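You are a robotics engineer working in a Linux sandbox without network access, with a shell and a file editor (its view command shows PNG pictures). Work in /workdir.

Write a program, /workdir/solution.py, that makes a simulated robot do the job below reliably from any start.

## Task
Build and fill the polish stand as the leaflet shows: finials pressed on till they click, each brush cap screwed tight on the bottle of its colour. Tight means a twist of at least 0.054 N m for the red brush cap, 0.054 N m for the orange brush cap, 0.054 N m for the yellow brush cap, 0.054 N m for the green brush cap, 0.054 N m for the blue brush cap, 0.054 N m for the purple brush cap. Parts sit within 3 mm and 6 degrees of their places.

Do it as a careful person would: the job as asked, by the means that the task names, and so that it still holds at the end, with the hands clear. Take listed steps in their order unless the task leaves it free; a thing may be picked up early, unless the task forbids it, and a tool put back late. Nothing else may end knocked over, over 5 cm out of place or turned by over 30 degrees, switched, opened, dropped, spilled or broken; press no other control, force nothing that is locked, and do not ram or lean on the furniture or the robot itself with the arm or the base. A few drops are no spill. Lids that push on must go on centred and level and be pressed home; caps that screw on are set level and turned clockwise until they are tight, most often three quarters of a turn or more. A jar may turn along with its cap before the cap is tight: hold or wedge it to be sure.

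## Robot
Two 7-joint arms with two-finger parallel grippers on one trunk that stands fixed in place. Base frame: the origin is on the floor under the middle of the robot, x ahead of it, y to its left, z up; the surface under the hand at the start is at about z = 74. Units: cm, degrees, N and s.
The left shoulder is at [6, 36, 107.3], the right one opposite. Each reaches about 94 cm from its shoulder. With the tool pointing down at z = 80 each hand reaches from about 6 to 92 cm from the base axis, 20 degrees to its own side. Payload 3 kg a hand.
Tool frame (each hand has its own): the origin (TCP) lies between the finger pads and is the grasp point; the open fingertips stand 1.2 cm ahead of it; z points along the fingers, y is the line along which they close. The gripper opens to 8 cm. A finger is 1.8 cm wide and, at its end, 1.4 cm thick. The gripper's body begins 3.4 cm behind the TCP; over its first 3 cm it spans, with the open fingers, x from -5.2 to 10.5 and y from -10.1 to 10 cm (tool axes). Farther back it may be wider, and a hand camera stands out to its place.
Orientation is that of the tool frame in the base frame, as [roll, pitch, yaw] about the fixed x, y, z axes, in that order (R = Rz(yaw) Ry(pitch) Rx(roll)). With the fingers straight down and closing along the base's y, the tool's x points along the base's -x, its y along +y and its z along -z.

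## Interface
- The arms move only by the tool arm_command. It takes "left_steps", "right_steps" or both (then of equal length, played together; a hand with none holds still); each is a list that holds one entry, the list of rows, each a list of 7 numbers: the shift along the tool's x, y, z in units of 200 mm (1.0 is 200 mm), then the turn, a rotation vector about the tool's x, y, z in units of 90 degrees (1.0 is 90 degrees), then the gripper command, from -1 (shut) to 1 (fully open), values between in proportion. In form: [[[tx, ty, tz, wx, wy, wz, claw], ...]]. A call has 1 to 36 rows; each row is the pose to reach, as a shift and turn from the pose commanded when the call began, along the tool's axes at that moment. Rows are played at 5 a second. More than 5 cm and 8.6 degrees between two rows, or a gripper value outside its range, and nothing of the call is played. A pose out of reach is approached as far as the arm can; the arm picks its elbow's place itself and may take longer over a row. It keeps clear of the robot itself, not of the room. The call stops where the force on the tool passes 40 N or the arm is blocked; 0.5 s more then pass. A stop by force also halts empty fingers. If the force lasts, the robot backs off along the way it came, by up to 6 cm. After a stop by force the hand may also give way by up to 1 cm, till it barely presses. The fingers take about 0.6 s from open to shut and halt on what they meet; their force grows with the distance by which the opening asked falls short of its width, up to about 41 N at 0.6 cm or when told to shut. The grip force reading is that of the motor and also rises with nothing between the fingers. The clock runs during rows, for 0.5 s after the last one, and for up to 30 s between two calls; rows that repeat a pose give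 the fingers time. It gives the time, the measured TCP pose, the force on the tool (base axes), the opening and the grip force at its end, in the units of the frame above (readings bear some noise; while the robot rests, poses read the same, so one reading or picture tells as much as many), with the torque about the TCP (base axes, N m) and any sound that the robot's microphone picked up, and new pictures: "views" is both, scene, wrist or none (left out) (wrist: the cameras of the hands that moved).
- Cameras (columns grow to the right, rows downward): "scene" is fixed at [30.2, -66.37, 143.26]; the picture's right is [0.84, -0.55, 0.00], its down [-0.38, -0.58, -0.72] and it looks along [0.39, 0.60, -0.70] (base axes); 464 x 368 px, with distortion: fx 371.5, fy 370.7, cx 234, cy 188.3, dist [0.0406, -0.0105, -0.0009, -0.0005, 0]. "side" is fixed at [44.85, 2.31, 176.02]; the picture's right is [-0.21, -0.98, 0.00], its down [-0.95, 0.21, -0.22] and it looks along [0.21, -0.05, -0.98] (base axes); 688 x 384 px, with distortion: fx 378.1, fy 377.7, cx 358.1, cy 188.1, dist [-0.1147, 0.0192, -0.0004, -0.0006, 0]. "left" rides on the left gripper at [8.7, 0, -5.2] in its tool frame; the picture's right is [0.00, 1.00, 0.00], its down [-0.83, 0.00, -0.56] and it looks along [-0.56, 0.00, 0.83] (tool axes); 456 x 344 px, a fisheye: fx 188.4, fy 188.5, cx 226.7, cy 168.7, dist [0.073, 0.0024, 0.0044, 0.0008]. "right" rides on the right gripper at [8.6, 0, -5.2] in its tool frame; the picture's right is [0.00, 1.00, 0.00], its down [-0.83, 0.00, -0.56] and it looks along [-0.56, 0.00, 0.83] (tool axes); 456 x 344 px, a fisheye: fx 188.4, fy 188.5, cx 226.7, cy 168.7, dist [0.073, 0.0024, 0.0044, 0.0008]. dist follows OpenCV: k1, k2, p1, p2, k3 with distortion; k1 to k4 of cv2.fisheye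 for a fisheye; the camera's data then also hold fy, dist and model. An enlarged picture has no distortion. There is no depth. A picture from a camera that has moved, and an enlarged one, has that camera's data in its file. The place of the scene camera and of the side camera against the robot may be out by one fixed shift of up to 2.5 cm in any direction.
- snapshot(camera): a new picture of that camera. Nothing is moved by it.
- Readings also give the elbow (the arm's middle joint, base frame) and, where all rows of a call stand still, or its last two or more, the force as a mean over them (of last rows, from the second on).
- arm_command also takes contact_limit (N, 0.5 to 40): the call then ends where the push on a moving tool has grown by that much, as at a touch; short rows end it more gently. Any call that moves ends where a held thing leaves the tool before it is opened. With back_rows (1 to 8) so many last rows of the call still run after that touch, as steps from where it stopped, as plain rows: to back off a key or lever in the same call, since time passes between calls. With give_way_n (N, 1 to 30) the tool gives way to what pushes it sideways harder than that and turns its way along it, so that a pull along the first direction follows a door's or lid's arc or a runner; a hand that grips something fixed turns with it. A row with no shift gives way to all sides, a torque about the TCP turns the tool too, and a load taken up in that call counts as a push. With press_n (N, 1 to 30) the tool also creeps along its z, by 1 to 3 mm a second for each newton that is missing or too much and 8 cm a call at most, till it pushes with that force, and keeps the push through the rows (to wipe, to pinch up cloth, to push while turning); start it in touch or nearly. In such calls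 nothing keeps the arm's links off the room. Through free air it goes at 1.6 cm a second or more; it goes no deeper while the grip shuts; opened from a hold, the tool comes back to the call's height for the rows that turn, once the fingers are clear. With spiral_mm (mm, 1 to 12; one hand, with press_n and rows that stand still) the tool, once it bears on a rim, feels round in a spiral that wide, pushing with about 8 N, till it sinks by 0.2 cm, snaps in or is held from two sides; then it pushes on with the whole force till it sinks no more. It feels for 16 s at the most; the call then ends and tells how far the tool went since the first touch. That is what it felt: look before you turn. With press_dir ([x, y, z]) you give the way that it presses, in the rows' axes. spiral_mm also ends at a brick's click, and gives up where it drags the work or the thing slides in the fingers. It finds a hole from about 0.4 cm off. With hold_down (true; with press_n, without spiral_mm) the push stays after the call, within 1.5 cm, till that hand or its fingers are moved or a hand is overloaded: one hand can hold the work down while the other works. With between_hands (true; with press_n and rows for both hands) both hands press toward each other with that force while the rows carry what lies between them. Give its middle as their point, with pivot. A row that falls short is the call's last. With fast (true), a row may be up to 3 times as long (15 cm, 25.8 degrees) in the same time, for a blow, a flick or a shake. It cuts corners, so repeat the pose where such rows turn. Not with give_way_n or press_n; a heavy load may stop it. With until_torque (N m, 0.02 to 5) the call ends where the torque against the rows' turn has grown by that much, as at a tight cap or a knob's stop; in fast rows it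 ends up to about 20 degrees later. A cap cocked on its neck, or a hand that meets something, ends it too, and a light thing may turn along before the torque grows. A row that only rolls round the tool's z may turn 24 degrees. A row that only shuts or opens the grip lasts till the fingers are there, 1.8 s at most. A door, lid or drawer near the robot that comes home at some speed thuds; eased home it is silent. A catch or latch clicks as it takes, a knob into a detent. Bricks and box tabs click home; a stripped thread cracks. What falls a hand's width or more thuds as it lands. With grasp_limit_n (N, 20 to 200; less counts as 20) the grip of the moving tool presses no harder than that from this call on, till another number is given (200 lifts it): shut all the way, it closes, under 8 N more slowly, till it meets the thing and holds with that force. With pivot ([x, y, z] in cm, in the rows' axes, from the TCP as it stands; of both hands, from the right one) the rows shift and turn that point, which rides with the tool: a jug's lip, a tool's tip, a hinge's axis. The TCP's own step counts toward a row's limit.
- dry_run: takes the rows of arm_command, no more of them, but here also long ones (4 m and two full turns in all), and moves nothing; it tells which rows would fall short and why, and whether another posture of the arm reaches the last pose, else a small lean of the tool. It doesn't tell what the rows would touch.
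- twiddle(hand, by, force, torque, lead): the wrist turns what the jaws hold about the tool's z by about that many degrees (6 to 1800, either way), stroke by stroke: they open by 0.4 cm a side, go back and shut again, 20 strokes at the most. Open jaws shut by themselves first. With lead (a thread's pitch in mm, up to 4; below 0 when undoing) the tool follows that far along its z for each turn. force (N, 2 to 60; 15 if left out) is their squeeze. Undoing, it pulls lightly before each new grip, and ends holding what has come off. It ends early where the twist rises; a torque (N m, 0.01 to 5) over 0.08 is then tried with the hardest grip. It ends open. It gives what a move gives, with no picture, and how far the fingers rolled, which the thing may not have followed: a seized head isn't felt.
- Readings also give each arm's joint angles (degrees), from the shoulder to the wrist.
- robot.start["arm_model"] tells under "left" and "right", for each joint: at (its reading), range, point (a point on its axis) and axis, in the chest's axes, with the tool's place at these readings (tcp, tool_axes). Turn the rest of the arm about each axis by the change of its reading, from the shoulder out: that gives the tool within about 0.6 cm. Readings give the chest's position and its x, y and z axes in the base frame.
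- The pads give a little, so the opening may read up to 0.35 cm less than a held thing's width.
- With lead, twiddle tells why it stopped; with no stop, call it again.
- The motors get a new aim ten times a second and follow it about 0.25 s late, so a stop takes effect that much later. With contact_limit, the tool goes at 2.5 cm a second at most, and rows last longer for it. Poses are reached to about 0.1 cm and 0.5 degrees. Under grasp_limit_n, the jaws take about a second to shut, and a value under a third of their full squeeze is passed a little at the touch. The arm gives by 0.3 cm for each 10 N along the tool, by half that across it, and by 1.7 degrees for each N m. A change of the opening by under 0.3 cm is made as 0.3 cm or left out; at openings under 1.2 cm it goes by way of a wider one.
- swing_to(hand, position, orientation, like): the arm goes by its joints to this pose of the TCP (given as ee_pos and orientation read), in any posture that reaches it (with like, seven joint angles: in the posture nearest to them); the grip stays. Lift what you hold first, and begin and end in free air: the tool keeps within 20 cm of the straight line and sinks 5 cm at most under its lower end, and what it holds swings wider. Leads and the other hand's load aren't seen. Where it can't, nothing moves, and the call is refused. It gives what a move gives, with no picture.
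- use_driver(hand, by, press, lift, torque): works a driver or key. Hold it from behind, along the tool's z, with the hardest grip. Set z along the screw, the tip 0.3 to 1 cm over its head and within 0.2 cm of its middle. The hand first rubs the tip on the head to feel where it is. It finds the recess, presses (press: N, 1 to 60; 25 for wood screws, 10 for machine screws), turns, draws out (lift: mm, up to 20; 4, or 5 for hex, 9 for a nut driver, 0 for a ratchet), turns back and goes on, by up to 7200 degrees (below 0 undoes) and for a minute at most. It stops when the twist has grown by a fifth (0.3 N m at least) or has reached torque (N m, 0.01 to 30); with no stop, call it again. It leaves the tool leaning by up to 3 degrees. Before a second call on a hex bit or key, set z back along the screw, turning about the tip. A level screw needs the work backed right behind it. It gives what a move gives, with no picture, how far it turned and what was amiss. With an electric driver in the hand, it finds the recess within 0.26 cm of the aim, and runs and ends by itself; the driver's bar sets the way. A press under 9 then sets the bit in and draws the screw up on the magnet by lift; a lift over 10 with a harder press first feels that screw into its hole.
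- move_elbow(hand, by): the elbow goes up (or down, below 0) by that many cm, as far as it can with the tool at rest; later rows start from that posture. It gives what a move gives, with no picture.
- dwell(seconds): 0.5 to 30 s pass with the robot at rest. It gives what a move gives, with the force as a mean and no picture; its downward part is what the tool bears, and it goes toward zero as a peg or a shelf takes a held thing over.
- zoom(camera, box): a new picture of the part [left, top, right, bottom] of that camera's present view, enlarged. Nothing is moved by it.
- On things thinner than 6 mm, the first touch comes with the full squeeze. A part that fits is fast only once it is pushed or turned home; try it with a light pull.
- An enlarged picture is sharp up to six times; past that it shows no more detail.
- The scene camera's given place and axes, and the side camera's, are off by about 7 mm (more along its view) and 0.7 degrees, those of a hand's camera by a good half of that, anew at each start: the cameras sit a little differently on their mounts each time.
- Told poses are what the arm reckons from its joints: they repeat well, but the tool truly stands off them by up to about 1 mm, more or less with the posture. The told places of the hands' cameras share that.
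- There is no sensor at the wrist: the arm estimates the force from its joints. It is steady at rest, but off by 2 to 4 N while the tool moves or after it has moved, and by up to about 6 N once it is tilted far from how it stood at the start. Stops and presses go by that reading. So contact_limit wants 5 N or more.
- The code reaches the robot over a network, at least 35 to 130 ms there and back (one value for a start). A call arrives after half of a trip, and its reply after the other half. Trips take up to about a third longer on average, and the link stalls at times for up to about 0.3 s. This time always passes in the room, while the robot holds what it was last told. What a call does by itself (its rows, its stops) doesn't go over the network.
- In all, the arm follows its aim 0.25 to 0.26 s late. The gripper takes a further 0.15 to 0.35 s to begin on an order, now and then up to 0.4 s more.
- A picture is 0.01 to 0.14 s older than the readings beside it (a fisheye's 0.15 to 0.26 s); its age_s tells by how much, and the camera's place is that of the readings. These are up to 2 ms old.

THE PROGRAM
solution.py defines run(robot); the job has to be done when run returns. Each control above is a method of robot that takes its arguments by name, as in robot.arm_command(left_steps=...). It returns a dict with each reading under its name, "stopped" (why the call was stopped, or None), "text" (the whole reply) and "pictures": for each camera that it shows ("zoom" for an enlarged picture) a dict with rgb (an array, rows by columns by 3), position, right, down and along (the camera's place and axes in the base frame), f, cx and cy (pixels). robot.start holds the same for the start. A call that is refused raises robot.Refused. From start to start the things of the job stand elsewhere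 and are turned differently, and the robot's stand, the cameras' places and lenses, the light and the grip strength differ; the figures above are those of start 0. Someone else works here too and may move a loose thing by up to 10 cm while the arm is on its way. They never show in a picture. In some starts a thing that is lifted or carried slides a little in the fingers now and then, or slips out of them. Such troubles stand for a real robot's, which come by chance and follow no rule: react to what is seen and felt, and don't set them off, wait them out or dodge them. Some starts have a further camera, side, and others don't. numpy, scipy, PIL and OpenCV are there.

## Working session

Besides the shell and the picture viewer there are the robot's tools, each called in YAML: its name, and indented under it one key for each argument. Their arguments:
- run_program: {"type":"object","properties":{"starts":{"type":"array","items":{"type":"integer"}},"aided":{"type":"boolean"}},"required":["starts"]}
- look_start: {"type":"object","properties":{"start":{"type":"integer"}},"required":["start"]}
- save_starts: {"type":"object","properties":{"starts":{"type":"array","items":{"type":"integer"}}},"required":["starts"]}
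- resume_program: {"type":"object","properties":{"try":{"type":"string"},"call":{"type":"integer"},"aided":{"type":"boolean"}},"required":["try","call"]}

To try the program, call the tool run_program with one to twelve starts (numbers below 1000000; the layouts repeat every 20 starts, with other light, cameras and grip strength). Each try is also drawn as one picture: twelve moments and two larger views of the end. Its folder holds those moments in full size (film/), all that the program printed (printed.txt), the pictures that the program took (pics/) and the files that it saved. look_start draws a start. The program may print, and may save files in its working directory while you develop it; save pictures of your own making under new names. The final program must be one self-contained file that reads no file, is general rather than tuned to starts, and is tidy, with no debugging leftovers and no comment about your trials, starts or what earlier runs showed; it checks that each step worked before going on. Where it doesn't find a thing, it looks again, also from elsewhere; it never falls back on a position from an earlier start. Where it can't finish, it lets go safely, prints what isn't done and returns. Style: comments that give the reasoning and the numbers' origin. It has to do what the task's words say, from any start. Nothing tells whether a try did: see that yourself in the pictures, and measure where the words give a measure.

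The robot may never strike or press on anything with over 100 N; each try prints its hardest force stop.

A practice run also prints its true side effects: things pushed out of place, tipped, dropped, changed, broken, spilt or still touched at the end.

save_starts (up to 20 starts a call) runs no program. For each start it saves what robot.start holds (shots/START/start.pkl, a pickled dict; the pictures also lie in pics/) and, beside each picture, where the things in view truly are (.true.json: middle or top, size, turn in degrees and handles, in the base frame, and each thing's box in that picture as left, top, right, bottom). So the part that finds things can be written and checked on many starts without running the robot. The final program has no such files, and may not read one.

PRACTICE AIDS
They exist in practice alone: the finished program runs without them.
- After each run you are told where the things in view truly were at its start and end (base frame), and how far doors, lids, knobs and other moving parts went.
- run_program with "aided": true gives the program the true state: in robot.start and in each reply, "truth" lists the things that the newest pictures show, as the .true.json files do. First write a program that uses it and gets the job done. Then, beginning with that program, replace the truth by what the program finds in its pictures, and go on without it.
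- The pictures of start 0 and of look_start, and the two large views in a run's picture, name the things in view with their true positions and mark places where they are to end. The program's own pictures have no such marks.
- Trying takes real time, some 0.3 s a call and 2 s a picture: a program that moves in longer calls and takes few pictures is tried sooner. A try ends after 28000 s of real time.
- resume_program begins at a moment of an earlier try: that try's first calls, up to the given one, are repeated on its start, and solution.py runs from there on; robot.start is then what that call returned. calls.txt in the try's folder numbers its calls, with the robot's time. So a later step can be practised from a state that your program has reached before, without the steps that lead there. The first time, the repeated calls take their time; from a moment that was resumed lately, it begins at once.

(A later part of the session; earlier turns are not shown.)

```bash
cd /workdir && cat src/d_vision.py src/e_search.py
```

```text
# ----------------------------------------------------------------------------------------------
# Pictures and measuring.
# ----------------------------------------------------------------------------------------------

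GAMMA = 2.2  # pictures are blurred in linear light, so edges are unbiased only there


def camera_pose(picture):
    axes = np.c_[picture["right"], picture["down"], picture["along"]]
    return pose(picture["position"], Rotation.from_matrix(axes).as_matrix())


class View:
    """An enlarged picture from a hand's camera, which is a plain pinhole picture.

    The true camera pose is sag @ told @ eye.error: the arm's own error in this posture, the pose
    that the robot tells, and the error of the camera's mount.
    """

    def __init__(self, picture, eye, gap):
        self.eye, self.told, self.sag = eye, camera_pose(picture), np.eye(4)
        self.focal, self.centre = picture["f"], np.array([picture["cx"], picture["cy"]]) - 0.5
        self.image = cv2.GaussianBlur((picture["rgb"].astype(np.float32) / 255) ** GAMMA, (0, 0), 0.8)
        self.size = np.array(self.image.shape[1::-1])
        self.hand = hand_shape(gap)
        self.maps = {}

    @property
    def camera(self):
        return self.sag @ self.told @ self.eye.error

    @property
    def tool(self):
        return self.sag @ self.told @ inv(self.eye.mount)

    def project(self, points):
        local = apply(inv(self.camera), points)
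        return local[..., :2] / np.maximum(local[..., 2:], 1e-3) * self.focal + self.centre

    def inside(self, pixels, border=5):
        return ((pixels > border) & (pixels < self.size - 1 - border)).all(-1)

    def unhidden(self, points, things, owner=None, solids=None):
        """Which points lie in the picture with neither a thing nor the fingers in front."""
        eye = self.camera[:3, 3]
        seen = self.inside(self.project(points))
        local = inv(self.tool)
        seen[seen] = ~self.hand.hides(apply(local, eye), apply(local, points[seen]), grow=0.15)
        for thing in things:
            if seen.any():
                local = inv(thing.T)
                seen[seen] = ~thing.shape.hides(apply(local, eye), apply(local, points[seen]),
                                                solids[seen] if thing is owner else None)
        return seen

    def edges(self, thing, things):
        """The thing's edges that should show: points, tangents and weights."""
        points, tangents, _, weights, solids = thing.shape.outline(apply(inv(thing.T), self.camera[:3, 3]))
        points, tangents = apply(thing.T, points), tangents @ thing.T[:3, :3].T
        seen = self.unhidden(points, things, thing, solids)
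        return points[seen], tangents[seen], weights[seen]

    def match(self, points, tangents, reach):
        """Looks across each edge, up to reach pixels, for the step in colour that it makes.
        Gives the direction of the search, how far off the step lies and how distinct it is."""
        pixels = self.project(points)
        along = unit(self.project(points + 0.01 * tangents) - pixels)
        across = np.c_[-along[:, 1], along[:, 0]]
        offsets = np.arange(-reach - 1.5, reach + 1.6, 0.5)
        profile = 0
        for k in (-3, -1.5, 0, 1.5, 3):  # the mean along the edge evens out the grain
            at = (pixels[:, None] + across[:, None] * offsets[:, None] + k * along[:, None]).astype(np.float32)
            profile += cv2.remap(self.image, at, None, cv2.INTER_LINEAR, borderMode=cv2.BORDER_REPLICATE) / 5
        profile *= 255 / GAMMA * (profile.mean(1, keepdims=True) + 0.003) ** (1 / GAMMA - 1)
        steps, offsets = np.linalg.norm(profile[:, 4:] - profile[:, :-4], axis=2), offsets[3:-3]
        before, here, after = steps[:, :-2], steps[:, 1:-1], steps[:, 2:]
        peaks = (here >= before) & (here > after) & (here > 4)  # smaller steps are grain
        merit = peaks * np.sqrt(here) * np.exp(-(offsets / reach) ** 2)
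        best = np.arange(len(points)), merit.argmax(1)
        a, b, c = before[best], here[best], after[best]
        offset = offsets[best[1]] + 0.25 * (a - c) / np.minimum(a - 2 * b + c, -1e-6)
        found = merit[best] > 0
        return across, np.where(found, offset, 0), found * np.minimum(b / 15, 1)


class Freedom:
    """A way in which a fit may move things or cameras: along and about the axes of a frame, each
    with the spread that is expected beforehand (0 holds it still)."""

    def __init__(self, frame, spreads, things=(), views=(), eye=None):
        self.frame, self.spreads = frame, np.array(spreads, float)
        self.things, self.views, self.eye = things, views, eye
        self.total = np.zeros(6)

    def slopes(self, view, thing, points, gradient):
        """How the edges' offsets in this picture change with the six moves, or None."""
        frame, sign = self.frame, (thing in self.things) - (view in self.views)
        if view.eye is self.eye:
            frame, sign = view.camera, -1
        if not sign:
            return None
        gradient = gradient @ frame[:3, :3]
        return sign * np.c_[gradient, np.radians(np.cross(apply(inv(frame), points), gradient))]

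    def move(self, step):
        self.total += step
        motion = self.frame @ screw(step) @ inv(self.frame)
        for thing in self.things:
            thing.T = motion @ thing.T
        for view in self.views:
            view.sag = motion @ view.sag
        if self.eye:
            self.eye.error = self.eye.error @ screw(step)


def fit(views, subjects, things, freedoms, reaches=(0.4, 0.25, 0.15, 0.08, 0.05)):
    """Moves the freedoms till the subjects' edges lie on the steps in the pictures (Gauss-Newton
    with outliers damped). Each round searches within one of the reaches, in cm at the edge.
    Gives for each subject the share of its edges that were found and how many should show."""
    spreads = np.concatenate([f.spreads for f in freedoms]) + 1e-6
    for reach in reaches:
        rows, offsets, weights, widths = [], [], [], []
        support = {thing: np.zeros(2) for thing in subjects}
        for view, thing in itertools.product(views, subjects):
            points, tangents, weight = view.edges(thing, things)
            if not len(points):
                continue
            camera = view.camera
            local = apply(inv(camera), points)
            scale = view.focal / local[:, 2:]
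            width = float(np.clip(reach * np.median(scale), 2, 40))
            across, offset, distinct = view.match(points, tangents, width)
            gradient = np.c_[across, -(across * local[:, :2] / local[:, 2:]).sum(1)] * scale @ camera[:3, :3].T
            slopes = (f.slopes(view, thing, points, gradient) for f in freedoms)
            rows.append(np.hstack([np.zeros((len(points), 6)) if s is None else s for s in slopes]))
            offsets.append(offset)
            # An edge is good to half a pixel, and the models to about 0.02 cm.
            weights.append(weight * distinct / (0.5 ** 2 + (0.02 * scale[:, 0]) ** 2))
            widths.append(np.full(len(points), 0.3 * width))
            support[thing] += (weight * (distinct > 0) * (abs(offset) < 0.6 * width)).sum(), weight.sum()
        if not rows:
            break
        J, offsets, weights, widths = np.vstack(rows), *map(np.concatenate, (offsets, weights, widths))
        so_far, step = np.concatenate([f.total for f in freedoms]), np.zeros(len(spreads))
        for _ in range(6):
            damped = weights / (1 + ((J @ step - offsets) / widths) ** 2)
            step = np.linalg.solve(J.T @ (J * damped[:, None]) + np.diag(spreads ** -2),
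                                   J.T @ (damped * offsets) - so_far / spreads ** 2)
        for freedom, part in zip(freedoms, step.reshape(-1, 6)):
            freedom.move(part)
    return {thing: (found / max(count, 1e-6), count) for thing, (found, count) in support.items()}


# ----------------------------------------------------------------------------------------------
# Finding things by their colour.
# ----------------------------------------------------------------------------------------------

# Colours are judged against the table's, which takes out each camera's cast and exposure. Gloss
# and blur only pull a colour toward the table's, so its hue holds: (hue, tolerance, least strength).
HUES = dict(red=(20, 18, 0.11), orange=(52, 13, 0.12), yellow=(87, 15, 0.11), brass=(79, 19, 0.085),
            green=(178, 32, 0.07), blue=(260, 11, 0.17), purple=(287, 15, 0.11), white=(246, 22, 0.055))


PRESENT = 0.65  # evidence for a thing in its place is 0.7 to 0.95; for a look-alike it stays under this


def ramp(value, middle, width):
    return np.clip((value - middle) / width + 0.5, 0, 1)


def colour_map(view, colour):
    """How much each pixel looks like this colour, from 0 to 1."""
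    if colour not in view.maps:
        red, green, blue = cv2.split((cv2.GaussianBlur(view.image, (0, 0), 1) / view.eye.table) ** (1 / GAMMA))
        total = red + green + blue + 0.05
        redness, warmth, light = (red - green) / total, ((red + green) / 2 - blue) / total, np.log(total / 3)
        strength, hue = np.hypot(redness, warmth), np.degrees(np.arctan2(warmth, redness))
        dull = ramp(-strength, -0.17, 0.04)
        if colour == "black":
            like = dull * ramp(-light, 0.45, 0.2) * ramp(-redness, -0.012, 0.016) * ramp(-warmth - light / 25, 0.04, 0.03)
        elif colour == "brown":
            like = ramp(-strength, -0.11, 0.04) * ramp(-light, 0.35, 0.2) * ramp(redness - 0.3 * warmth, 0.015, 0.016)
        else:
            middle, tolerance, least = HUES[colour]
            like = ramp(-abs(wrap(hue - middle)), -tolerance, 6) * ramp(strength, least, 0.04)
            if colour == "white":
                like *= dull * ramp(light, -0.6, 0.2)
        view.maps[colour] = like.astype(np.float32)
    return view.maps[colour]


def open_ground(view, thing, things):
    """The pixels in which to look for a thing: not the fingers, nor what has colours like its own."""
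    mask = np.ones(view.size[::-1], np.float32)
    hulls = list(apply(view.tool, view.hand.corners()))
    for other in things:
        golden = {thing.colour, other.colour} == {"brass", "yellow"}
        if other is not thing and (other.colour == thing.colour or golden or other.kind in ("leaflet", "sign")):
            hulls += list(apply(other.T, other.shape.corners()))
        elif other.kind == "slab" and thing.colour in ("brass", "yellow"):
            hulls += list(apply(other.T, other.shape.corners()[1:]))
    for hull in hulls:
        if apply(inv(view.camera), hull)[:, 2].min() > 0.5:
            cv2.fillConvexPoly(mask, cv2.convexHull(view.project(hull).round().astype(np.int32)), 0)
    return mask


def thin(points, count):
    return points[np.unique(np.linspace(0, len(points) - 1, count).astype(int))] if len(points) else points


def likeness(view, thing, mask, T, shifts):
    """For each shift of pose T: how much of the thing's colour lies within its outline, less how
    much lies just outside. A pose that is mostly out of sight counts for less."""
    shape, eye = thing.shape, apply(inv(T), view.camera[:3, 3])
    skin = shape.skin[np.isin(shape.skin[:, 6], shape.painted)]
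    skin = skin[(unit(eye - skin[:, :3]) * skin[:, 3:6]).sum(1) > 0.25, :3]
    points, _, outward, _, solids = shape.outline(eye)
    halo = (points + 0.6 * shape.step * outward)[np.isin(solids, shape.painted) & outward.any(1)]
    means = []
    for sample in (skin, halo):
        if not len(sample):
            return np.zeros(len(shifts))
        pixels = view.project(apply(T, thin(sample, 60)) + shifts[:, None]).astype(np.float32)
        seen = cv2.remap(mask, pixels, None, cv2.INTER_NEAREST)
        like = cv2.remap(colour_map(view, thing.colour), pixels, None, cv2.INTER_LINEAR)
        means.append(((like * seen).sum(1) / (seen.sum(1) + 1e-6), seen.mean(1)))
    (inner, inner_seen), (outer, outer_seen) = means
    enough = 0.25 if thing.kind == "leaflet" else 0.65  # no one picture holds the whole leaflet
    return (inner - outer) * np.minimum(np.minimum(inner_seen, outer_seen) / enough, 1)


def sweep(view, thing, mask, T, frame, reach, step, angles):
    """The best of the poses that T takes when shifted in the frame's x-y plane and turned about
    the frame's z: its likeness and the pose."""
    shifts = grid(spread(-reach, reach, step), spread(-reach, reach, step), [0]) @ frame[:3, :3].T
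    best = (-1.0, T)
    for angle in angles:
        turned = frame @ turn(angle * Z) @ inv(frame) @ T
        scores = likeness(view, thing, mask, turned, shifts)
        if scores.max() > best[0]:
            best = (scores.max(), pose(shifts[scores.argmax()]) @ turned)
    return best


def coloured(view, thing, things):
    """The share of the thing's surface that shows its colour, and the share that is in sight."""
    skin = thing.shape.skin[np.isin(thing.shape.skin[:, 6], thing.shape.painted)]
    eye = apply(inv(thing.T), view.camera[:3, 3])
    skin = skin[(unit(eye - skin[:, :3]) * skin[:, 3:6]).sum(1) > 0.25]
    points = apply(thing.T, skin[:, :3])
    seen = view.unhidden(points, things, thing, skin[:, 6].astype(int))
    if not seen.any():
        return 0.0, 0.0
    columns, rows = view.project(points[seen]).round().astype(int).T
    return colour_map(view, thing.colour)[rows, columns].mean(), seen.mean()


def on_table(thing, reach=0.5, angle=3.0, also=()):
    """The freedom of a thing that rests on something: it may slide and turn."""
    is_round = thing.shape.turns == ROUND and thing.T[2, 2] > 0.9
    return Freedom(pose(thing.T[:3, 3]), (reach, reach, 0, 0, 0, 0 if is_round else angle), [thing, *also])


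def glimpses(view, thing, things, rests, area):
    """The poses that suit a thing's colour best in one picture, each with its likeness. rests are
    the poses, at x = y = 0, in which it may lie, each with the turns to try; area is (x from, x to,
    y from, y to)."""
    mask, step = open_ground(view, thing, things), thing.shape.step
    like = colour_map(view, thing.colour) * mask
    middle = thing.shape.centres[0] / (4 if thing.kind == "leaflet" else 1)
    block = 10 * step
    probe = grid(*[spread(-block / 2, block / 2, step)] * 2, [0])
    results = []
    for rest, angles in rests:
        found = []
        for x, y in grid(spread(*area[:2], block), spread(*area[2:], block)):
            # Most blocks hold none of the colour and need no closer look.
            pixels = view.project(apply(shift(x, y) @ rest, middle) + probe[None]).astype(np.float32)
            if cv2.remap(like, pixels, None, cv2.INTER_NEAREST).sum() > 2:
                found.append(sweep(view, thing, mask, shift(x, y) @ rest, shift(x, y), 0.6 * block, step, angles))
        fine = (angles[1] - angles[0]) / 3 * np.arange(-2, 3) if len(angles) > 1 else [0]
        kept = []
        for score, T in sorted(found, key=lambda f: -f[0]):
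            if score > 0.3 and len(kept) < 3 and all(norm(T[:3, 3] - U[:3, 3]) > 3 * step for U in kept):
                kept.append(T)
                results.append(sweep(view, thing, mask, T, pose(T[:3, 3]), step, step / 4, fine))
    return results


def evidence(views, thing, things, freedom):
    """Fits a thing to the pictures. Gives how well colour and edges bear it out (the mean of the
    two shares, from 0 to 1), or None if too little of it is in sight to tell."""
    support, _ = fit(views, [thing], things, [freedom], (0.4, 0.3, 0.2, 0.12))[thing]
    share, sight = np.array([coloured(view, thing, things) for view in views]).T
    if sight.max() < (0.1 if thing.kind == "leaflet" else 0.35):
        return None
    return (support + (share * sight).sum() / sight.sum()) / 2


def search(views, thing, things, rests, area, freedom=on_table):
    """Looks for a thing in some pictures. Gives its pose, or None."""
    others = [other for other in things if other is not thing]
    candidates = [glimpse for view in views for glimpse in glimpses(view, thing, others, rests, area)]
    best, best_pose = 0, None
    for score, T in sorted(candidates, key=lambda c: -c[0])[:8]:
        trial = Thing(thing.kind, thing.colour, T=T)
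        borne_out = evidence(views, trial, others + [trial], freedom(trial)) or 0
        if borne_out > PRESENT and borne_out + score / 3 > best:
            best, best_pose = borne_out + score / 3, trial.T
    return best_pose
```

```bash
cd /workdir && cat src/f_arm.py src/g_plan.py
```

```text
# ----------------------------------------------------------------------------------------------
# Moving an arm.
# ----------------------------------------------------------------------------------------------

DOWN = pose(rotation=np.diag([-1.0, 1.0, -1.0]))  # fingers down, camera toward the robot

# From the arm's model: the wrist's middle lies 20.7 behind the TCP and 8.8 toward the shoulder,
# and can get 71.9 from the shoulder. The last joint turns 164 either way from its middle.
WRIST_BACK, WRIST_ASIDE, STRETCH, ROLL = 20.7, 8.8, 71.2, 152.0


class Setback(Exception):
    """A step did not go as planned; it is worth looking again and trying anew."""


def tool_down(yaw=0.0, tilt=0.0):
    """A tool orientation; a tilt above 0 points the fingers away from the camera's side."""
    return turn(yaw * Z) @ turn(-tilt * Y) @ DOWN


def yaw_of(T):
    return math.degrees(math.atan2(T[1, 0], T[0, 0]))


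def lean_of(axis):
    """The least turn, as a rotation vector, that takes z to this direction."""
    return unit(np.cross(Z, axis)) * math.degrees(math.acos(np.clip(axis[2], -1, 1)))


class Obstacles:
    """What a hand has to keep clear of: these things and the table."""

    def __init__(self, things):
        self.cloud = np.vstack([np.zeros((0, 3))] + [apply(t.T, t.shape.cloud()) for t in things])
        self.faces = np.vstack([np.zeros((0, 5, 3))] + [[FACES @ t.T[:3, :3].T] * len(t.shape.halves) for t in things])
        self.halves = np.vstack([np.zeros((0, 5))] + [t.shape.halves for t in things])
        centres = np.vstack([np.zeros((0, 3))] + [apply(t.T, t.shape.centres) for t in things])
        self.middles = (self.faces * centres[:, None]).sum(2)

    def room(self, shape, T):
        """The gap, up to 3 cm, between a shape at pose T and the nearest obstacle."""
        corners = shape.corners().reshape(-1, 3)
        cloud = apply(inv(T), self.cloud)
        cloud = cloud[((cloud > corners.min(0) - 3) & (cloud < corners.max(0) + 3)).all(1)]
        corners = apply(T, corners)
        to_solids = (abs(self.faces @ corners.T - self.middles[..., None]) - self.halves[..., None]).max(1)
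        return min(shape.distances(cloud).min(initial=3), to_solids.min(initial=3), corners[:, 2].min() - TABLE)


class Arm:
    """One arm with its gripper and camera. Poses that it takes and gives are true ones: sag, the
    arm's own error as last seen in a picture, is put on and taken off here."""

    def __init__(self, robot, side):
        self.robot, self.side, self.sign = robot, side, 1 if side == "left" else -1
        self.shoulder = robot.start["chest position"] + np.array([6.0, 36.0 * self.sign, 0.0])
        self.reading, self.sag = robot.start, np.eye(4)
        self.aim = self.told  # rows count from the pose last commanded, not from the one reached
        self.claw = 1.0
        self.lens = robot.start["pictures"][side]
        self.mount, self.error = inv(self.told) @ camera_pose(self.lens), np.eye(4)
        self.table = None  # the table's colour in this camera
        self.held = self.grip = None  # the thing in the fingers, and its pose in the tool frame

    @property
    def told(self):
        angles = self.reading[self.side + "_orientation"]
        return pose(self.reading[self.side + "_ee_pos"], Rotation.from_euler("xyz", angles, degrees=True).as_matrix())

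    @property
    def tool(self):
        return self.sag @ self.told

    @property
    def gap(self):
        return self.reading[self.side + "_finger_gap"]

    def wrist(self, T):
        """Where the wrist's middle is for this pose, and how far the last joint is off its middle."""
        along, span = T[:3, 2], T[:3, 3] - self.shoulder
        outward = unit(span - (span @ along) * along)
        roll = math.degrees(math.atan2(np.cross(outward, T[:3, 0]) @ along, -outward @ T[:3, 0]))
        return T[:3, 3] - WRIST_BACK * along - WRIST_ASIDE * outward, wrap(roll + 45 * self.sign)

    def strain(self, T):
        """0 for an easy pose, more toward the ends of the arm's range, infinite beyond them."""
        wrist, roll = self.wrist(T)
        stretch = norm(wrist - self.shoulder)
        if stretch > STRETCH or abs(roll) > ROLL:
            return math.inf
        return max(0, stretch - 67) ** 2 / 8 + (roll / 130) ** 4

    def within_reach(self, T):
        """The pose, drawn toward the shoulder as far as the arm's length asks."""
        span = self.wrist(T)[0] - self.shoulder
        return pose(-unit(span * [1, 1, 0]) * 1.05 * max(0, norm(span) - STRETCH)) @ T

    def room(self, T, obstacles, gap, load=None):
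        """The gap between the obstacles and the hand, the wrist (a ball of 8 cm) and the load."""
        wrist = self.wrist(T)[0]
        room = min(obstacles.room(hand_shape(round(gap, 1)), T), wrist[2] - TABLE - 8,
                   np.linalg.norm(obstacles.cloud - wrist, axis=1).min(initial=99) - 8)
        return min(room, obstacles.room(load.shape, T @ self.grip)) if load else room

    def path(self, start, end, step=4.0):
        """Poses from start to end. Turning about the vertical and leaning are blended apart, so
        that a load stays upright and the last joint does not go round by its stop."""
        ends = []
        for T in (start, end):
            lean = lean_of(-T[:3, 2])
            yaw = yaw_of(turn(-lean) @ T @ DOWN)
            span = T[:3, 3] - self.shoulder
            middle = math.degrees(math.atan2(span[1], span[0])) - 45 * self.sign
            ends.append(np.r_[T[:3, 3], middle + wrap(yaw - middle), apply(turn(-yaw * Z), lean)])
        change = ends[1] - ends[0]
        count = max(1, math.ceil(max(norm(change[:3]) / step, (abs(change[3]) + norm(change[4:])) / 8)))
        return [pose(p[:3]) @ turn(p[3] * Z) @ turn(p[4:]) @ DOWN
                for p in ends[0] + np.outer(np.arange(1, count + 1) / count, change)]

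    def call(self, control, **arguments):
        self.reading = getattr(self.robot, control)(**arguments)
        if self.held:
            self.held.T = self.tool @ self.grip
        return self.reading["stopped"]

    def follow(self, poses, **options):
        """Plays the poses as rows. Gives the reason if the robot stopped on the way."""
        poses = [inv(self.sag) @ T for T in poses]
        for first in range(0, len(poses), 20):  # 20 rows turn by less than half a circle
            steps = [inv(self.aim) @ T for T in poses[first:first + 20]]
            rows = [[*map(float, T[:3, 3] / 20), *map(float, turn_of(T) / 90), self.claw] for T in steps]
            self.aim = self.aim @ steps[-1]
            stopped = self.call("arm_command", **{self.side + "_steps": [rows]}, **options)
            if not stopped and "out of reach" in self.reading["text"]:
                stopped = "out of reach"
            if stopped:
                self.aim = self.told
                return stopped
        return None

    def line(self, T, step=3.0, rest=1, **options):
        """Goes straight to a pose; the rows of rest let the arm, which lags, catch up."""
        return self.follow(self.path(self.sag @ self.aim, T, step) + [T] * rest, **options)

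    def go(self, T, step=3.0, **options):
        """As line, where nothing should be met."""
        stopped = self.line(T, step, **options)
        if stopped:
            raise Setback(f"the {self.side} hand was stopped: {stopped}")

    def travel(self, T, things):
        """Goes to a pose over whatever stands between, no higher than it takes to clear that."""
        obstacles = Obstacles([thing for thing in things if thing is not self.held])
        start, self.sag = self.aim, np.eye(4)  # the sag of one posture says nothing of the next
        wanted = min(1.5, *(self.room(end, obstacles, self.gap, self.held) - 0.05 for end in (start, T)))
        routes = [[start, T]] + [
            [start, *(self.within_reach(shift(z=max(start[2, 3], T[2, 3]) + rise - end[2, 3]) @ end)
                      for end in (start, T)), T] for rise in (0, 2, 4, 7, 10, 14, 18, 23, 28)]
        for route in routes:
            # Only the way up and the way down may pass as near to things as the two ends lie.
            short = len(route) == 2 and norm(start[:3, 3] - T[:3, 3]) < 3
            margins = [wanted, 1.5, wanted] if len(route) > 2 else [wanted if short else 1.5]
            legs = list(zip(route, route[1:]))
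            if all(self.room(self.within_reach(P), obstacles, self.gap, self.held) >= margin
                   for leg, margin in zip(legs, margins) for P in self.path(*leg, 1.5)):
                break
        else:
            raise Setback(f"no free way for the {self.side} hand")
        for one, other in legs:
            if not np.allclose(one, other, atol=0.01):
                poses = [self.within_reach(P) for P in self.path(one, other)]
                stopped = self.follow(poses + poses[-1:] * (2 if other is T else 0))
                if stopped:
                    raise Setback(f"the {self.side} hand was stopped: {stopped}")

    def set_gap(self, gap, **options):
        """Opens or shuts the fingers; such a row lasts till they are there."""
        self.claw = float(np.clip(gap / 4 - 1, -1, 1))
        return self.follow([self.sag @ self.aim] * 2, **options)

    def picture(self, box):
        picture = self.robot.zoom(camera=self.side, box=[float(b) for b in box])["pictures"]["zoom"]
        view = View(picture, self, self.gap)
        view.sag = self.sag
        return view

    def look(self, points, margin=12):
        """An enlarged picture that holds these points, as far as the fisheye sees them."""
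        x, y, z = apply(inv(self.tool @ self.mount @ self.error), np.reshape(points, (-1, 3))).T
        angle = np.minimum(np.arctan2(np.hypot(x, y), z), 1.3)
        radius = angle * (1 + self.lens["dist"][0] * angle ** 2) * self.lens["f"]
        pixels = unit(np.c_[x, y]) * radius[:, None] + (self.lens["cx"], self.lens["cy"])
        size = np.array(self.lens["rgb"].shape[1::-1])
        low, high = np.clip(pixels.min(0) - margin, 0, size), np.clip(pixels.max(0) + margin, 0, size)
        half = np.clip((high - low).max() / 2, 40, size / 2)  # under 40, enlarging adds no detail
        middle = np.clip((low + high) / 2, half, size - half)
        return self.picture([*(middle - half), *(middle + half)])

    def facing(self, point, distance, yaw, tilt):
        """The tool pose from which the camera looks at a point from this far off."""
        T = tool_down(yaw, tilt)
        return pose(point - apply(T @ self.mount, distance * Z)) @ T


# ----------------------------------------------------------------------------------------------
# Choosing grasps.
# ----------------------------------------------------------------------------------------------

Grasp = collections.namedtuple("Grasp", "pose width cost")  # the tool's pose in the thing's frame
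Move = collections.namedtuple("Move", "arm grasp seat cost")  # seat: the thing's pose on its base
OPEN_BY = 1.2  # the fingers come down this much wider than the thing
LET_GO_BY = 0.7


def grasps(kind):
    """The ways to hold a kind of thing, apart from those that its symmetry repeats.

    Each puts a point of the pads, 0.4 ahead of the TCP, at a point of the thing, with the hand
    tilted about the line along which the fingers close. Tilts lengthen the reach, and the steep
    ones take up what lies on its side.
    """
    def ways(point, yaw, width, tilts, best_tilt=0, cost=0.0):
        return [Grasp(pose(point) @ tool_down(yaw, tilt) @ shift(z=-0.4), width,
                      cost + (abs(tilt - best_tilt) / 40) ** 2) for tilt in tilts]

    steep = (-55, -45, -30, -15, 0, 15, 25, 35, 45, 55)
    if kind == "riser":
        # Leaning back lets the camera see the riser's end, which tells if it slides along.
        return [g for x in (-1, -2.5, 1) for g in ways((x, 0, 2.2), 0, 4.6, (-20, -10, 0, 15), -20, abs(x + 1) / 4)]
    if kind == "bar":
        # With the fingers in two wells, nothing sticks out at the sides, where there is no room.
        web = WELL_PITCH - 2 * WELL_HALF
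        return ([g for x in (-3, 3) for g in ways((x, 0, 1.1), 90, web, (0, 10), 0)]
                + ways((-1, 0, 1.3), 0, 4.6, (-20, 0), -20, 2))
    if kind == "finial":
        return [g for z in (1.1, 1.3, 1.45) for g in ways((0, 0, z), 0, 1.6, steep, 0, 2 * (z - 1.1))]
    if kind == "bottle":
        return [g for z in (2.8, 3.2) for g in ways((0, 0, z), 0, 2.6, steep, 0, z - 2.8)]
    return ways((0, 0, 2.3), 0, 1.75, steep)


def hand_cost(arm, T, gap, obstacles):
    """How awkward it is to have the hand here and to come and go by the way straight up."""
    cost = arm.strain(T) + arm.strain(shift(z=6) @ T)
    if cost < math.inf:
        room = min(arm.room(shift(z=z) @ T, obstacles, gap) for z in (0, 3))
        cost += math.inf if room < 0.15 else 0.25 / min(room, 1.5)
    return cost


def plan(arms, thing, start, base, seat, things):
    """The easiest way for one of the arms to take a thing from pose start to a seat on a base (a
    pose in the base's frame), or None."""
    obstacles = Obstacles([other for other in things if other is not thing])
    spins = [turn(angle * Z) for angle in thing.shape.turns]
    best = None
    for arm, grasp in sorted(itertools.product(arms, grasps(thing.kind)), key=lambda pair: pair[1].cost):
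        cost, chosen = grasp.cost, []
        for T, extra in ((start, OPEN_BY), (base @ seat, LET_GO_BY)):
            if cost < (best.cost if best else math.inf):
                costs = [hand_cost(arm, T @ spin @ grasp.pose, grasp.width + extra, obstacles) for spin in spins]
                cost += min(costs)
                chosen.append(spins[int(np.argmin(costs))])
        if cost < (best.cost if best else math.inf):
            at_start, at_seat = chosen
            best = Move(arm, grasp._replace(pose=at_start @ grasp.pose), seat @ at_seat @ inv(at_start), cost)
    return best
```

```bash
cd /workdir && cat src/h_scene.py src/i_job.py dev/hook.py dev/x1.py build.py dev/off.py
```

```text
# ----------------------------------------------------------------------------------------------
# Keeping track of where things are.
# ----------------------------------------------------------------------------------------------

FRONT_ROW, BACK_ROW = ("red", "orange", "yellow"), ("green", "blue", "purple")  # from the left
COLOURS = FRONT_ROW + BACK_ROW
WORK_AREA = (40, 92, -66, 46)  # the part of the table that the hands can get at
WIDE = (112, 14, 342, 250)  # the part of a hand's picture that the fingers leave free


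def rests_of(thing):
    """The poses in which a thing may stand on the table, each with the turns to try."""
    level = shift(z=TABLE)
    if thing.kind == "slab":  # front and back look alike at first, so both are kept in the running
        return [(level, np.arange(-180, 0, 6)), (level, np.arange(0, 180, 6))]
    if thing.kind == "leaflet":
        return [(shift(z=0.3) @ level @ turn(-30 * X), np.arange(-140, -39, 5))]
    if thing.kind == "board":
        return [(shift(z=D['hold_z']) @ level, np.arange(-150, -29, 6))]
    if thing.kind == "cap":
        return [(shift(z=RACK_HEIGHT) @ level, [0])]
    return [(level, {"bottle": np.arange(0, 90, 15), "finial": [0]}.get(thing.kind, np.arange(-180, 0, 5)))]


class Scene:
    """The things, the two arms, and the looking that keeps the poses true."""

    def __init__(self, robot):
        self.right, self.left = self.arms = Arm(robot, "right"), Arm(robot, "left")
        self.slab, self.leaflet = Thing("slab", "white"), Thing("leaflet", "white")
        self.sign, self.holder, self.rack = Thing("sign", "black"), Thing("holder", None), Thing("rack", None)
        self.riser = Thing("riser", "black")
        self.bars = [Thing("bar", "brown", "well bar") for _ in range(2)]
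        self.bottles = {c: Thing("bottle", c, c + " bottle") for c in COLOURS}
        self.caps = {c: Thing("cap", c, c + " cap") for c in COLOURS}
        self.finials = [Thing("finial", "brass") for _ in range(2)]
        # In the order of finding them: big things first, so that no small one is seen in them.
        self.all = [self.slab, self.leaflet, self.sign, self.holder, self.riser, *self.bars,
                    *self.bottles.values(), *self.caps.values(), self.rack, *self.finials]

    @property
    def things(self):
        return [thing for thing in self.all if thing.T is not None]

    def riders(self, base):
        return [rider for thing in self.things if thing.base is base for rider in [thing] + self.riders(thing)]

    def use(self, arm):
        """Takes the other arm out of the way, to its own side of the table."""
        other = self.left if arm is self.right else self.right
        aside = shift(46, 52 * other.sign, TABLE + 32) @ tool_down()
        if norm(other.told[:3, 3] - aside[:3, 3]) > 2:
            other.travel(aside, self.things)
        return arm

    def overlook(self, arm, y, x=57.7):
        """A wide picture from above, from a height that clears everything on the table."""
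        self.use(arm).travel(arm.within_reach(shift(x, y, TABLE + 33) @ tool_down()), self.things)
        return arm.picture(WIDE)

    def circle(self, arm, point, stations):
        """Pictures of a point from several sides: (distance, yaw, tilt) for each."""
        views = []
        for station in stations:
            T = arm.facing(point, *station)
            arm.travel(arm.within_reach(shift(z=max(0, TABLE + 22 - T[2, 3])) @ T), self.things)
            views.append(arm.look(point + grid((-11, 11), (-11, 11), [0])))
        return views

    def survey(self):
        """Finds everything and works out how the cameras sit on their mounts.

        A mount's error of several mm shifts all that the camera sees in a way that turns with
        the hand, so pictures of the same things from several sides give it away.
        """
        right, left = self.arms
        wide = [self.overlook(right, y) for y in (-50, -24)]
        right.table = np.median([view.image[:300] for view in wide], (0, 1, 2))
        self.find_slab(wide)
        mounts = [Freedom(np.eye(4), [0.5] * 6, eye=arm) for arm in self.arms]
        coarse = (1.4, 1.0, 0.7, 0.5, 0.3, 0.2, 0.1)
        views = wide[1:] + self.circle(right, apply(self.slab.T, 3 * Z),
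                                       ((29, 0, 0), (36, 35, 15), (29, 90, -5), (29, -80, -25)))
        freedoms = [mounts[0], on_table(self.slab, 1.0)]
        for count in range(1, len(views) + 1):  # one more side at a time keeps each edge within reach
            fit(views[:count], [self.slab], self.things, freedoms, coarse)

        wide += [self.overlook(left, y) for y in (28, self.slab.T[1, 3] + 16)]
        left.table = np.median([view.image[:300] for view in wide[2:]], (0, 1, 2))
        fit(wide[3:], [self.slab], self.things, mounts[1:], coarse)
        for thing in self.all:
            self.find_in(wide, thing)
        bottles = [b.T[:3, 3] for b in self.bottles.values() if b.T is not None] or [self.slab.T[:3, 3]]
        views += self.circle(left, np.mean(bottles, 0) + 2 * Z, ((29, 60, -25), (36, -20, 15), (29, -100, -5)))
        views += wide[:1] + wide[2:]
        subjects = [thing for thing in self.things if thing is not self.leaflet]
        freedoms = mounts + [on_table(thing) for thing in subjects]
        fit(views, subjects, self.things, freedoms, (0.5, 0.35, 0.25))
        freedoms += [Freedom(view.tool, [0.03] * 6, views=[view]) for view in views]  # each posture's sag
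        fit(views, subjects, self.things, freedoms, (0.2, 0.12, 0.08, 0.05))
        for thing in self.all:
            self.find_in(views, thing)

    def find_slab(self, views):
        def loosely(thing):  # the camera's height and tilt are not known well yet
            return Freedom(pose(thing.T[:3, 3]), (0.5, 0.5, 0.5, 0.5, 0.5, 3), [thing])

        T = search(views[-1:], self.slab, [], rests_of(self.slab), (50, 80, -40, 14), loosely)
        if T is None:
            raise Setback("the slab is not to be seen")
        self.slab.T = shift(*T[:2, 3], TABLE) @ turn(yaw_of(T) * Z)

    def find_in(self, views, thing):
        """Looks in these pictures for a thing whose place is not known."""
        if thing.T is not None or thing is self.holder:
            return
        if thing is self.sign:
            board = Thing("board", "black")  # the part that stands out of the holder
            T = search(views, board, self.things, rests_of(board), (70, 102, -36, 36))
            if T is not None:
                self.holder.T = T @ shift(z=-D['hold_z'])
                self.sign.T, self.sign.base = self.holder.T @ shift(z=0.4), self.holder
        elif thing is self.rack:
            self.find_rack(views)
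        else:
            area = (75, 105, -60, 25) if thing is self.leaflet else WORK_AREA
            thing.T = search(views, thing, self.things, rests_of(thing), area)

    def find_rack(self, views):
        """The rack has the table's colour, so it is found by the row of caps that stand in it."""
        caps = [cap for cap in self.caps.values() if cap.T is not None]
        if len(caps) == len(self.caps):
            points = np.array([cap.T[:2, 3] for cap in caps])
            along = np.linalg.svd(points - points.mean(0))[2][0]
            self.rack.T = shift(*points.mean(0), TABLE) @ turn(math.degrees(math.atan2(along[1], along[0])) * Z)
            for cap in caps:
                cap.base = self.rack

    def measure(self, arm, views, subjects, reaches=(0.3, 0.2, 0.12, 0.08, 0.05)):
        """Refits things, and what the hand holds, to pictures taken from about one posture."""
        freedoms = [Freedom(pose(arm.tool[:3, 3]), (0, 0, 0.05, 0.04, 0.04, 0), [arm.held] * bool(arm.held), views)]
        for thing in self.things:
            riders = self.riders(thing)
            if thing is arm.held:
                thing.T = views[-1].tool @ arm.grip
                freedoms.append(Freedom(views[-1].tool, (0.1, 0.1, 0.1, 0.5, 1.0, 0.5), [thing]))
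            elif thing.base is None and any(t in subjects for t in [thing] + riders):
                freedoms.append(on_table(thing, also=riders))
            elif thing in subjects:  # it has only its play on the base
                freedoms.append(on_table(thing, 0.04, 2.0 if thing.kind == "bottle" else 0.1, riders))
        support = fit(views, subjects, self.things, freedoms, reaches)
        arm.sag = views[-1].sag
        if arm.held:
            arm.grip = inv(views[-1].tool) @ arm.held.T
        return support


# ----------------------------------------------------------------------------------------------
# The job.
# ----------------------------------------------------------------------------------------------

def corners_of(thing):
    return apply(thing.T, thing.shape.corners().reshape(-1, 3))


class Job(Scene):

    def pick(self, thing, move):
        arm, grasp = self.use(move.arm), move.grasp
        arm.set_gap(grasp.width + OPEN_BY)
        arm.travel(shift(z=6) @ thing.T @ grasp.pose, self.things)
        views = [arm.look(corners_of(thing), 50)]
        self.measure(arm, views, [thing], (0.5, 0.3, 0.2, 0.12, 0.08))
        arm.go(thing.T @ grasp.pose, 0.5, contact_limit=8, rest=2)
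        views.append(arm.look(corners_of(thing)))
        self.measure(arm, views, [thing])
        arm.set_gap(0)
        if abs(arm.gap - grasp.width) > 0.5:
            raise Setback(f"the fingers did not close on the {thing.name}")
        # The pads have centred the thing and squared it to themselves.
        off = inv(arm.tool) @ thing.T @ grasp.pose
        arm.held, arm.grip = thing, shift(off[0, 3], 0, off[2, 3]) @ turn(turn_of(off) * Y) @ inv(grasp.pose)
        thing.base = None
        arm.go(shift(z=4) @ arm.sag @ arm.aim, 1.0)

    def put(self, thing, move, base, entry):
        arm = move.arm

        def tool_for(height):
            return base.T @ shift(z=height) @ move.seat @ inv(arm.grip)

        arm.travel(tool_for(entry + 1.5), self.things)
        stand = [self.slab] + [t for t in self.riders(self.slab) if t.kind in ("riser", "bar")]
        views = [arm.look(corners_of(self.slab)), arm.look([*corners_of(thing), apply(base.T, move.seat[:3, 3])])]
        self.measure(arm, views, [thing] + stand + [base] * (base not in stand))
        arm.go(tool_for(entry + 0.4), 0.5)
        stopped = arm.line(tool_for(0.05), 0.25, contact_limit=8)
        left = (inv(base.T @ move.seat) @ thing.T)[2, 3]
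        print(thing.name, 'left', vec(inv(base.T @ move.seat) @ thing.T), stopped)
        return left

    def let_go(self, thing, move, base):
        arm = move.arm
        arm.held = None
        arm.set_gap(move.grasp.width + LET_GO_BY)
        thing.T, thing.base = base.T @ move.seat, base
        arm.go(shift(z=5) @ arm.sag @ arm.aim, 1.5)


# ======== dev hooks ========
import pickle, base64, zlib, time, traceback
np.set_printoptions(precision=2,suppress=True,linewidth=170)
def vec(T): return np.r_[T[:3,3],turn_of(T)]
LOG=open('log.txt','w'); NP=[0]; NC=[0]
def log(*a): print(*a,file=LOG,flush=True)
_print=print
def print(*a,**k):
    _print(*a,**k)
    if 'file' not in k: _print('##',*a,file=LOG,flush=True)
STD=('time_s','left_','right_','chest','left joints','right joints')
class Spy:
    def __init__(s,r): s.r=r; s.start=r.start; s.Refused=r.Refused
    def __getattr__(s,n):
        f=getattr(s.r,n)
        def g(**k):
            NC[0]+=1
            try: r=f(**k)
            except Exception as e: log(NC[0],'EXC',n,str(e)[:300]); raise
            if n in('zoom','snapshot'):
                NP[0]+=1; p=list(r['pictures'].values())[0]
                if SAVE: pickle.dump(p,open('p%03d.pkl'%NP[0],'wb'))
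                return r
            h='left' if 'left_steps' in k or k.get('hand')=='left' else 'right'
            extra=[l for l in r['text'].split('\n') if not l.startswith(STD)]
            o={a:b for a,b in k.items() if not a.endswith('steps')}
            if h+'_ee_pos' in r: log(NC[0],'%.0f'%r['time_s'],h[0],'' if n=='arm_command' else n,len(k[h+'_steps'][0]) if h+'_steps' in k else '',o or '',r[h+'_ee_pos'],r[h+'_orientation'],'F',r[h+'_contact_force'],'g',r[h+'_finger_gap'],r[h+'_grip_force'],' | '.join(extra))
            else: log(NC[0],n,r['text'])
            return r
        return g
SAVE=True
_pic=Arm.picture
def pic(s,box):
    v=_pic(s,box); v.n=NP[0]; return v
Arm.picture=pic
def overlay(v,subjects,things,reach=2.5):
    g=v.image**(1/GAMMA); im=np.ascontiguousarray(np.clip(g[:,:,::-1]*(135/np.percentile(g,75)),0,255).astype(np.uint8))
    for t in subjects:
        P,tg,w=v.edges(t,things)
        if not len(P): continue
        _,off,d=v.match(P,tg,reach)
        for a,o,dd in zip(v.project(P),off,d): cv2.circle(im,tuple(np.round(a*16).astype(int)),12,(0,255,0) if dd>0 and abs(o)<reach*.6 else (0,0,255),-1,cv2.LINE_AA,4)
    cv2.putText(im,str(v.n),(4,16),0,.55,(255,255,255)); return im
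_measure=Scene.measure
def measure(s,arm,views,subjects,*a,**k):
    before={t:t.T.copy() for t in subjects}; grip=arm.grip if arm.held else None
    if SAVE: pickle.dump((state(s),arm.side,[(v.n,v.sag,arm.gap) for v in views],[s.all.index(t) for t in subjects if t in s.all]),open('m%03d.pkl'%views[-1].n,'wb'))
    r=_measure(s,arm,views,subjects,*a,**k)
    log('   measure',[v.n for v in views],'sag',vec(inv(arm.told)@arm.tool)[2:5],*['%s %.2f/%d %s'%(t.name,*r[t],(vec(arm.grip@inv(grip)) if t is arm.held else vec(inv(before[t])@t.T)[[0,1,5]])) for t in subjects])
    for v in views: cv2.imwrite('o%03d.jpg'%v.n,overlay(v,subjects,s.things))
    return r
Scene.measure=measure
def state(j):
    return dict(things=[(t.T,j.all.index(t.base) if t.base else None) for t in j.all],
      arms=[{k:(j.all.index(v) if k=='held' and v else {a:(b if a!='rgb' else b.shape) for a,b in v.items()} if k=='lens' else {a:b for a,b in v.items() if a not in('pictures','arm_model','truth','text')} if k=='reading' else v) for k,v in a.__dict__.items() if k!='robot'} for a in j.arms],
      extra={k:v for k,v in j.__dict__.items() if isinstance(v,(int,float,str,bool))})
def restore(robot,st):
    class R: start=None
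    j=Job.__new__(Job); init=Arm.__init__; Arm.__init__=lambda s,r,side:None; Job.__init__(j,robot); Arm.__init__=init
    for t,(T,b) in zip(j.all,st['things']): t.T=T; t.base=None if b is None else j.all[b]
    for a,d in zip(j.arms,st['arms']):
        a.__dict__.update(d); a.robot=robot; a.held=None if d['held'] is None else j.all[d['held']]; a.lens=dict(d['lens'],rgb=np.zeros(d['lens']['rgb']))
    j.__dict__.update(st['extra']); return j
def save(j,name):
    pickle.dump(state(j),open('st_%s.pkl'%name,'wb')); log('== saved',name,'call',NC[0])
def resumed(robot): return restore(Spy(robot),pickle.loads(zlib.decompress(base64.b64decode(STATE))))
def dump(j):
    for t in j.all: log('  ',t.name,None if t.T is None else (t.T[:3,3].round(2),round(yaw_of(t.T),1)))
def run(robot):
    j=Job(Spy(robot)); j.survey(); dump(j); save(j,'survey')
    print([vec(a.error) for a in j.arms])
    steps=[(j.riser,j.slab,shift(0,POST_Y,2.2),5.8),(j.bars[0],j.slab,shift(0,PIN_Y,2.2),1.7),(j.bars[1],j.slab,shift(0,POST_Y,5.6),2.4)]
    for k,(t,base,seat,entry) in enumerate(steps):
        t0=time.time(); m=plan(j.arms,t,t.T,base.T,seat,j.things); print(t.name,m.arm.side,vec(m.grasp.pose),'%.1f %.1fs'%(m.cost,time.time()-t0))
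        j.pick(t,m); left=j.put(t,m,base,entry)
        if left>.3: return
        j.let_go(t,m,base); save(j,'s%d'%k)
import sys,glob,base64,zlib
"build.py final | build.py dev [experiment.py [state.pkl]]"
src=''.join(open(f).read() for f in sorted(glob.glob('/workdir/src/[a-z]*_*.py')))
if sys.argv[1]!='final':
    src+=open('/workdir/dev/hook.py').read()
    if len(sys.argv)>3: src+='\nSTATE=%r\n'%base64.b64encode(zlib.compress(open(sys.argv[3],'rb').read()))
    if len(sys.argv)>2: src+=open(sys.argv[2]).read()
else: src=src.rstrip()+'\n'
compile(src,'solution.py','exec'); open('/workdir/solution.py','w').write(src)
"offline helpers"
import sys,glob,pickle,json,os,time
sys.path.insert(0,'/workdir')
import tr
from mont import mont
for f in sorted(glob.glob('/workdir/src/[a-e]_*.py')): exec(compile(open(f).read(),f,'exec'))
os.chdir('/workdir')
DIRS=sorted(glob.glob('/workdir/runs/0[01][90]_start[45]?'),key=lambda s:s[-2:])
class E0:
    def __init__(s): s.error=np.eye(4); s.held=None; s.mount=None; s.table=None
def load(f,eye):
    p=pickle.load(open(f,'rb'))
    if eye.mount is None: eye.mount=inv(p['tool'])@camera_pose(p)
    v=View(p,eye,8.0); v.name=f.split('/')[-1][:-4]; v.rgb=p['rgb']; return v
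def flat(x,y,a,z=0): return shift(x,y,TABLE+z)@turn(a*Z)
def true_things(i):
    L=[]
    for t in tr.truth(i):
        n=t['name']; k=([k for k in('slab','riser','bar','finial','bottle','cap') if k in n]+['sign'])[0]
        c=n.split()[0] if k in('bottle','cap') else {'slab':'white','riser':'black','bar':'brown','finial':'brass','sign':'black'}[k]
        L.append(Thing(k,c,n,flat(*t['centre'][:2],t['yaw'],{'cap':3.4,'sign':.4}.get(k,0))))
    return L
def overlay(v,subjects,things,z=1,reach=2):
    im=cv2.resize(np.clip(v.rgb[:,:,::-1]*(105/np.median(v.rgb)),0,255).astype(np.uint8),None,fx=z,fy=z)
    for t in subjects:
        P,tg,w=v.edges(t,things)
        if not len(P): continue
        _,off,d=v.match(P,tg,reach)
        for a,o,dd in zip(v.project(P),off,d): cv2.circle(im,tuple(np.round(((a+.5)*z-.5)*16).astype(int)),12,(0,255,0) if dd>0 and abs(o)<reach*.6 else (0,0,255),-1,cv2.LINE_AA,4)
    return im
def vec(T): return np.r_[T[:3,3],turn_of(T)]
np.set_printoptions(precision=3,suppress=True,linewidth=170)
```

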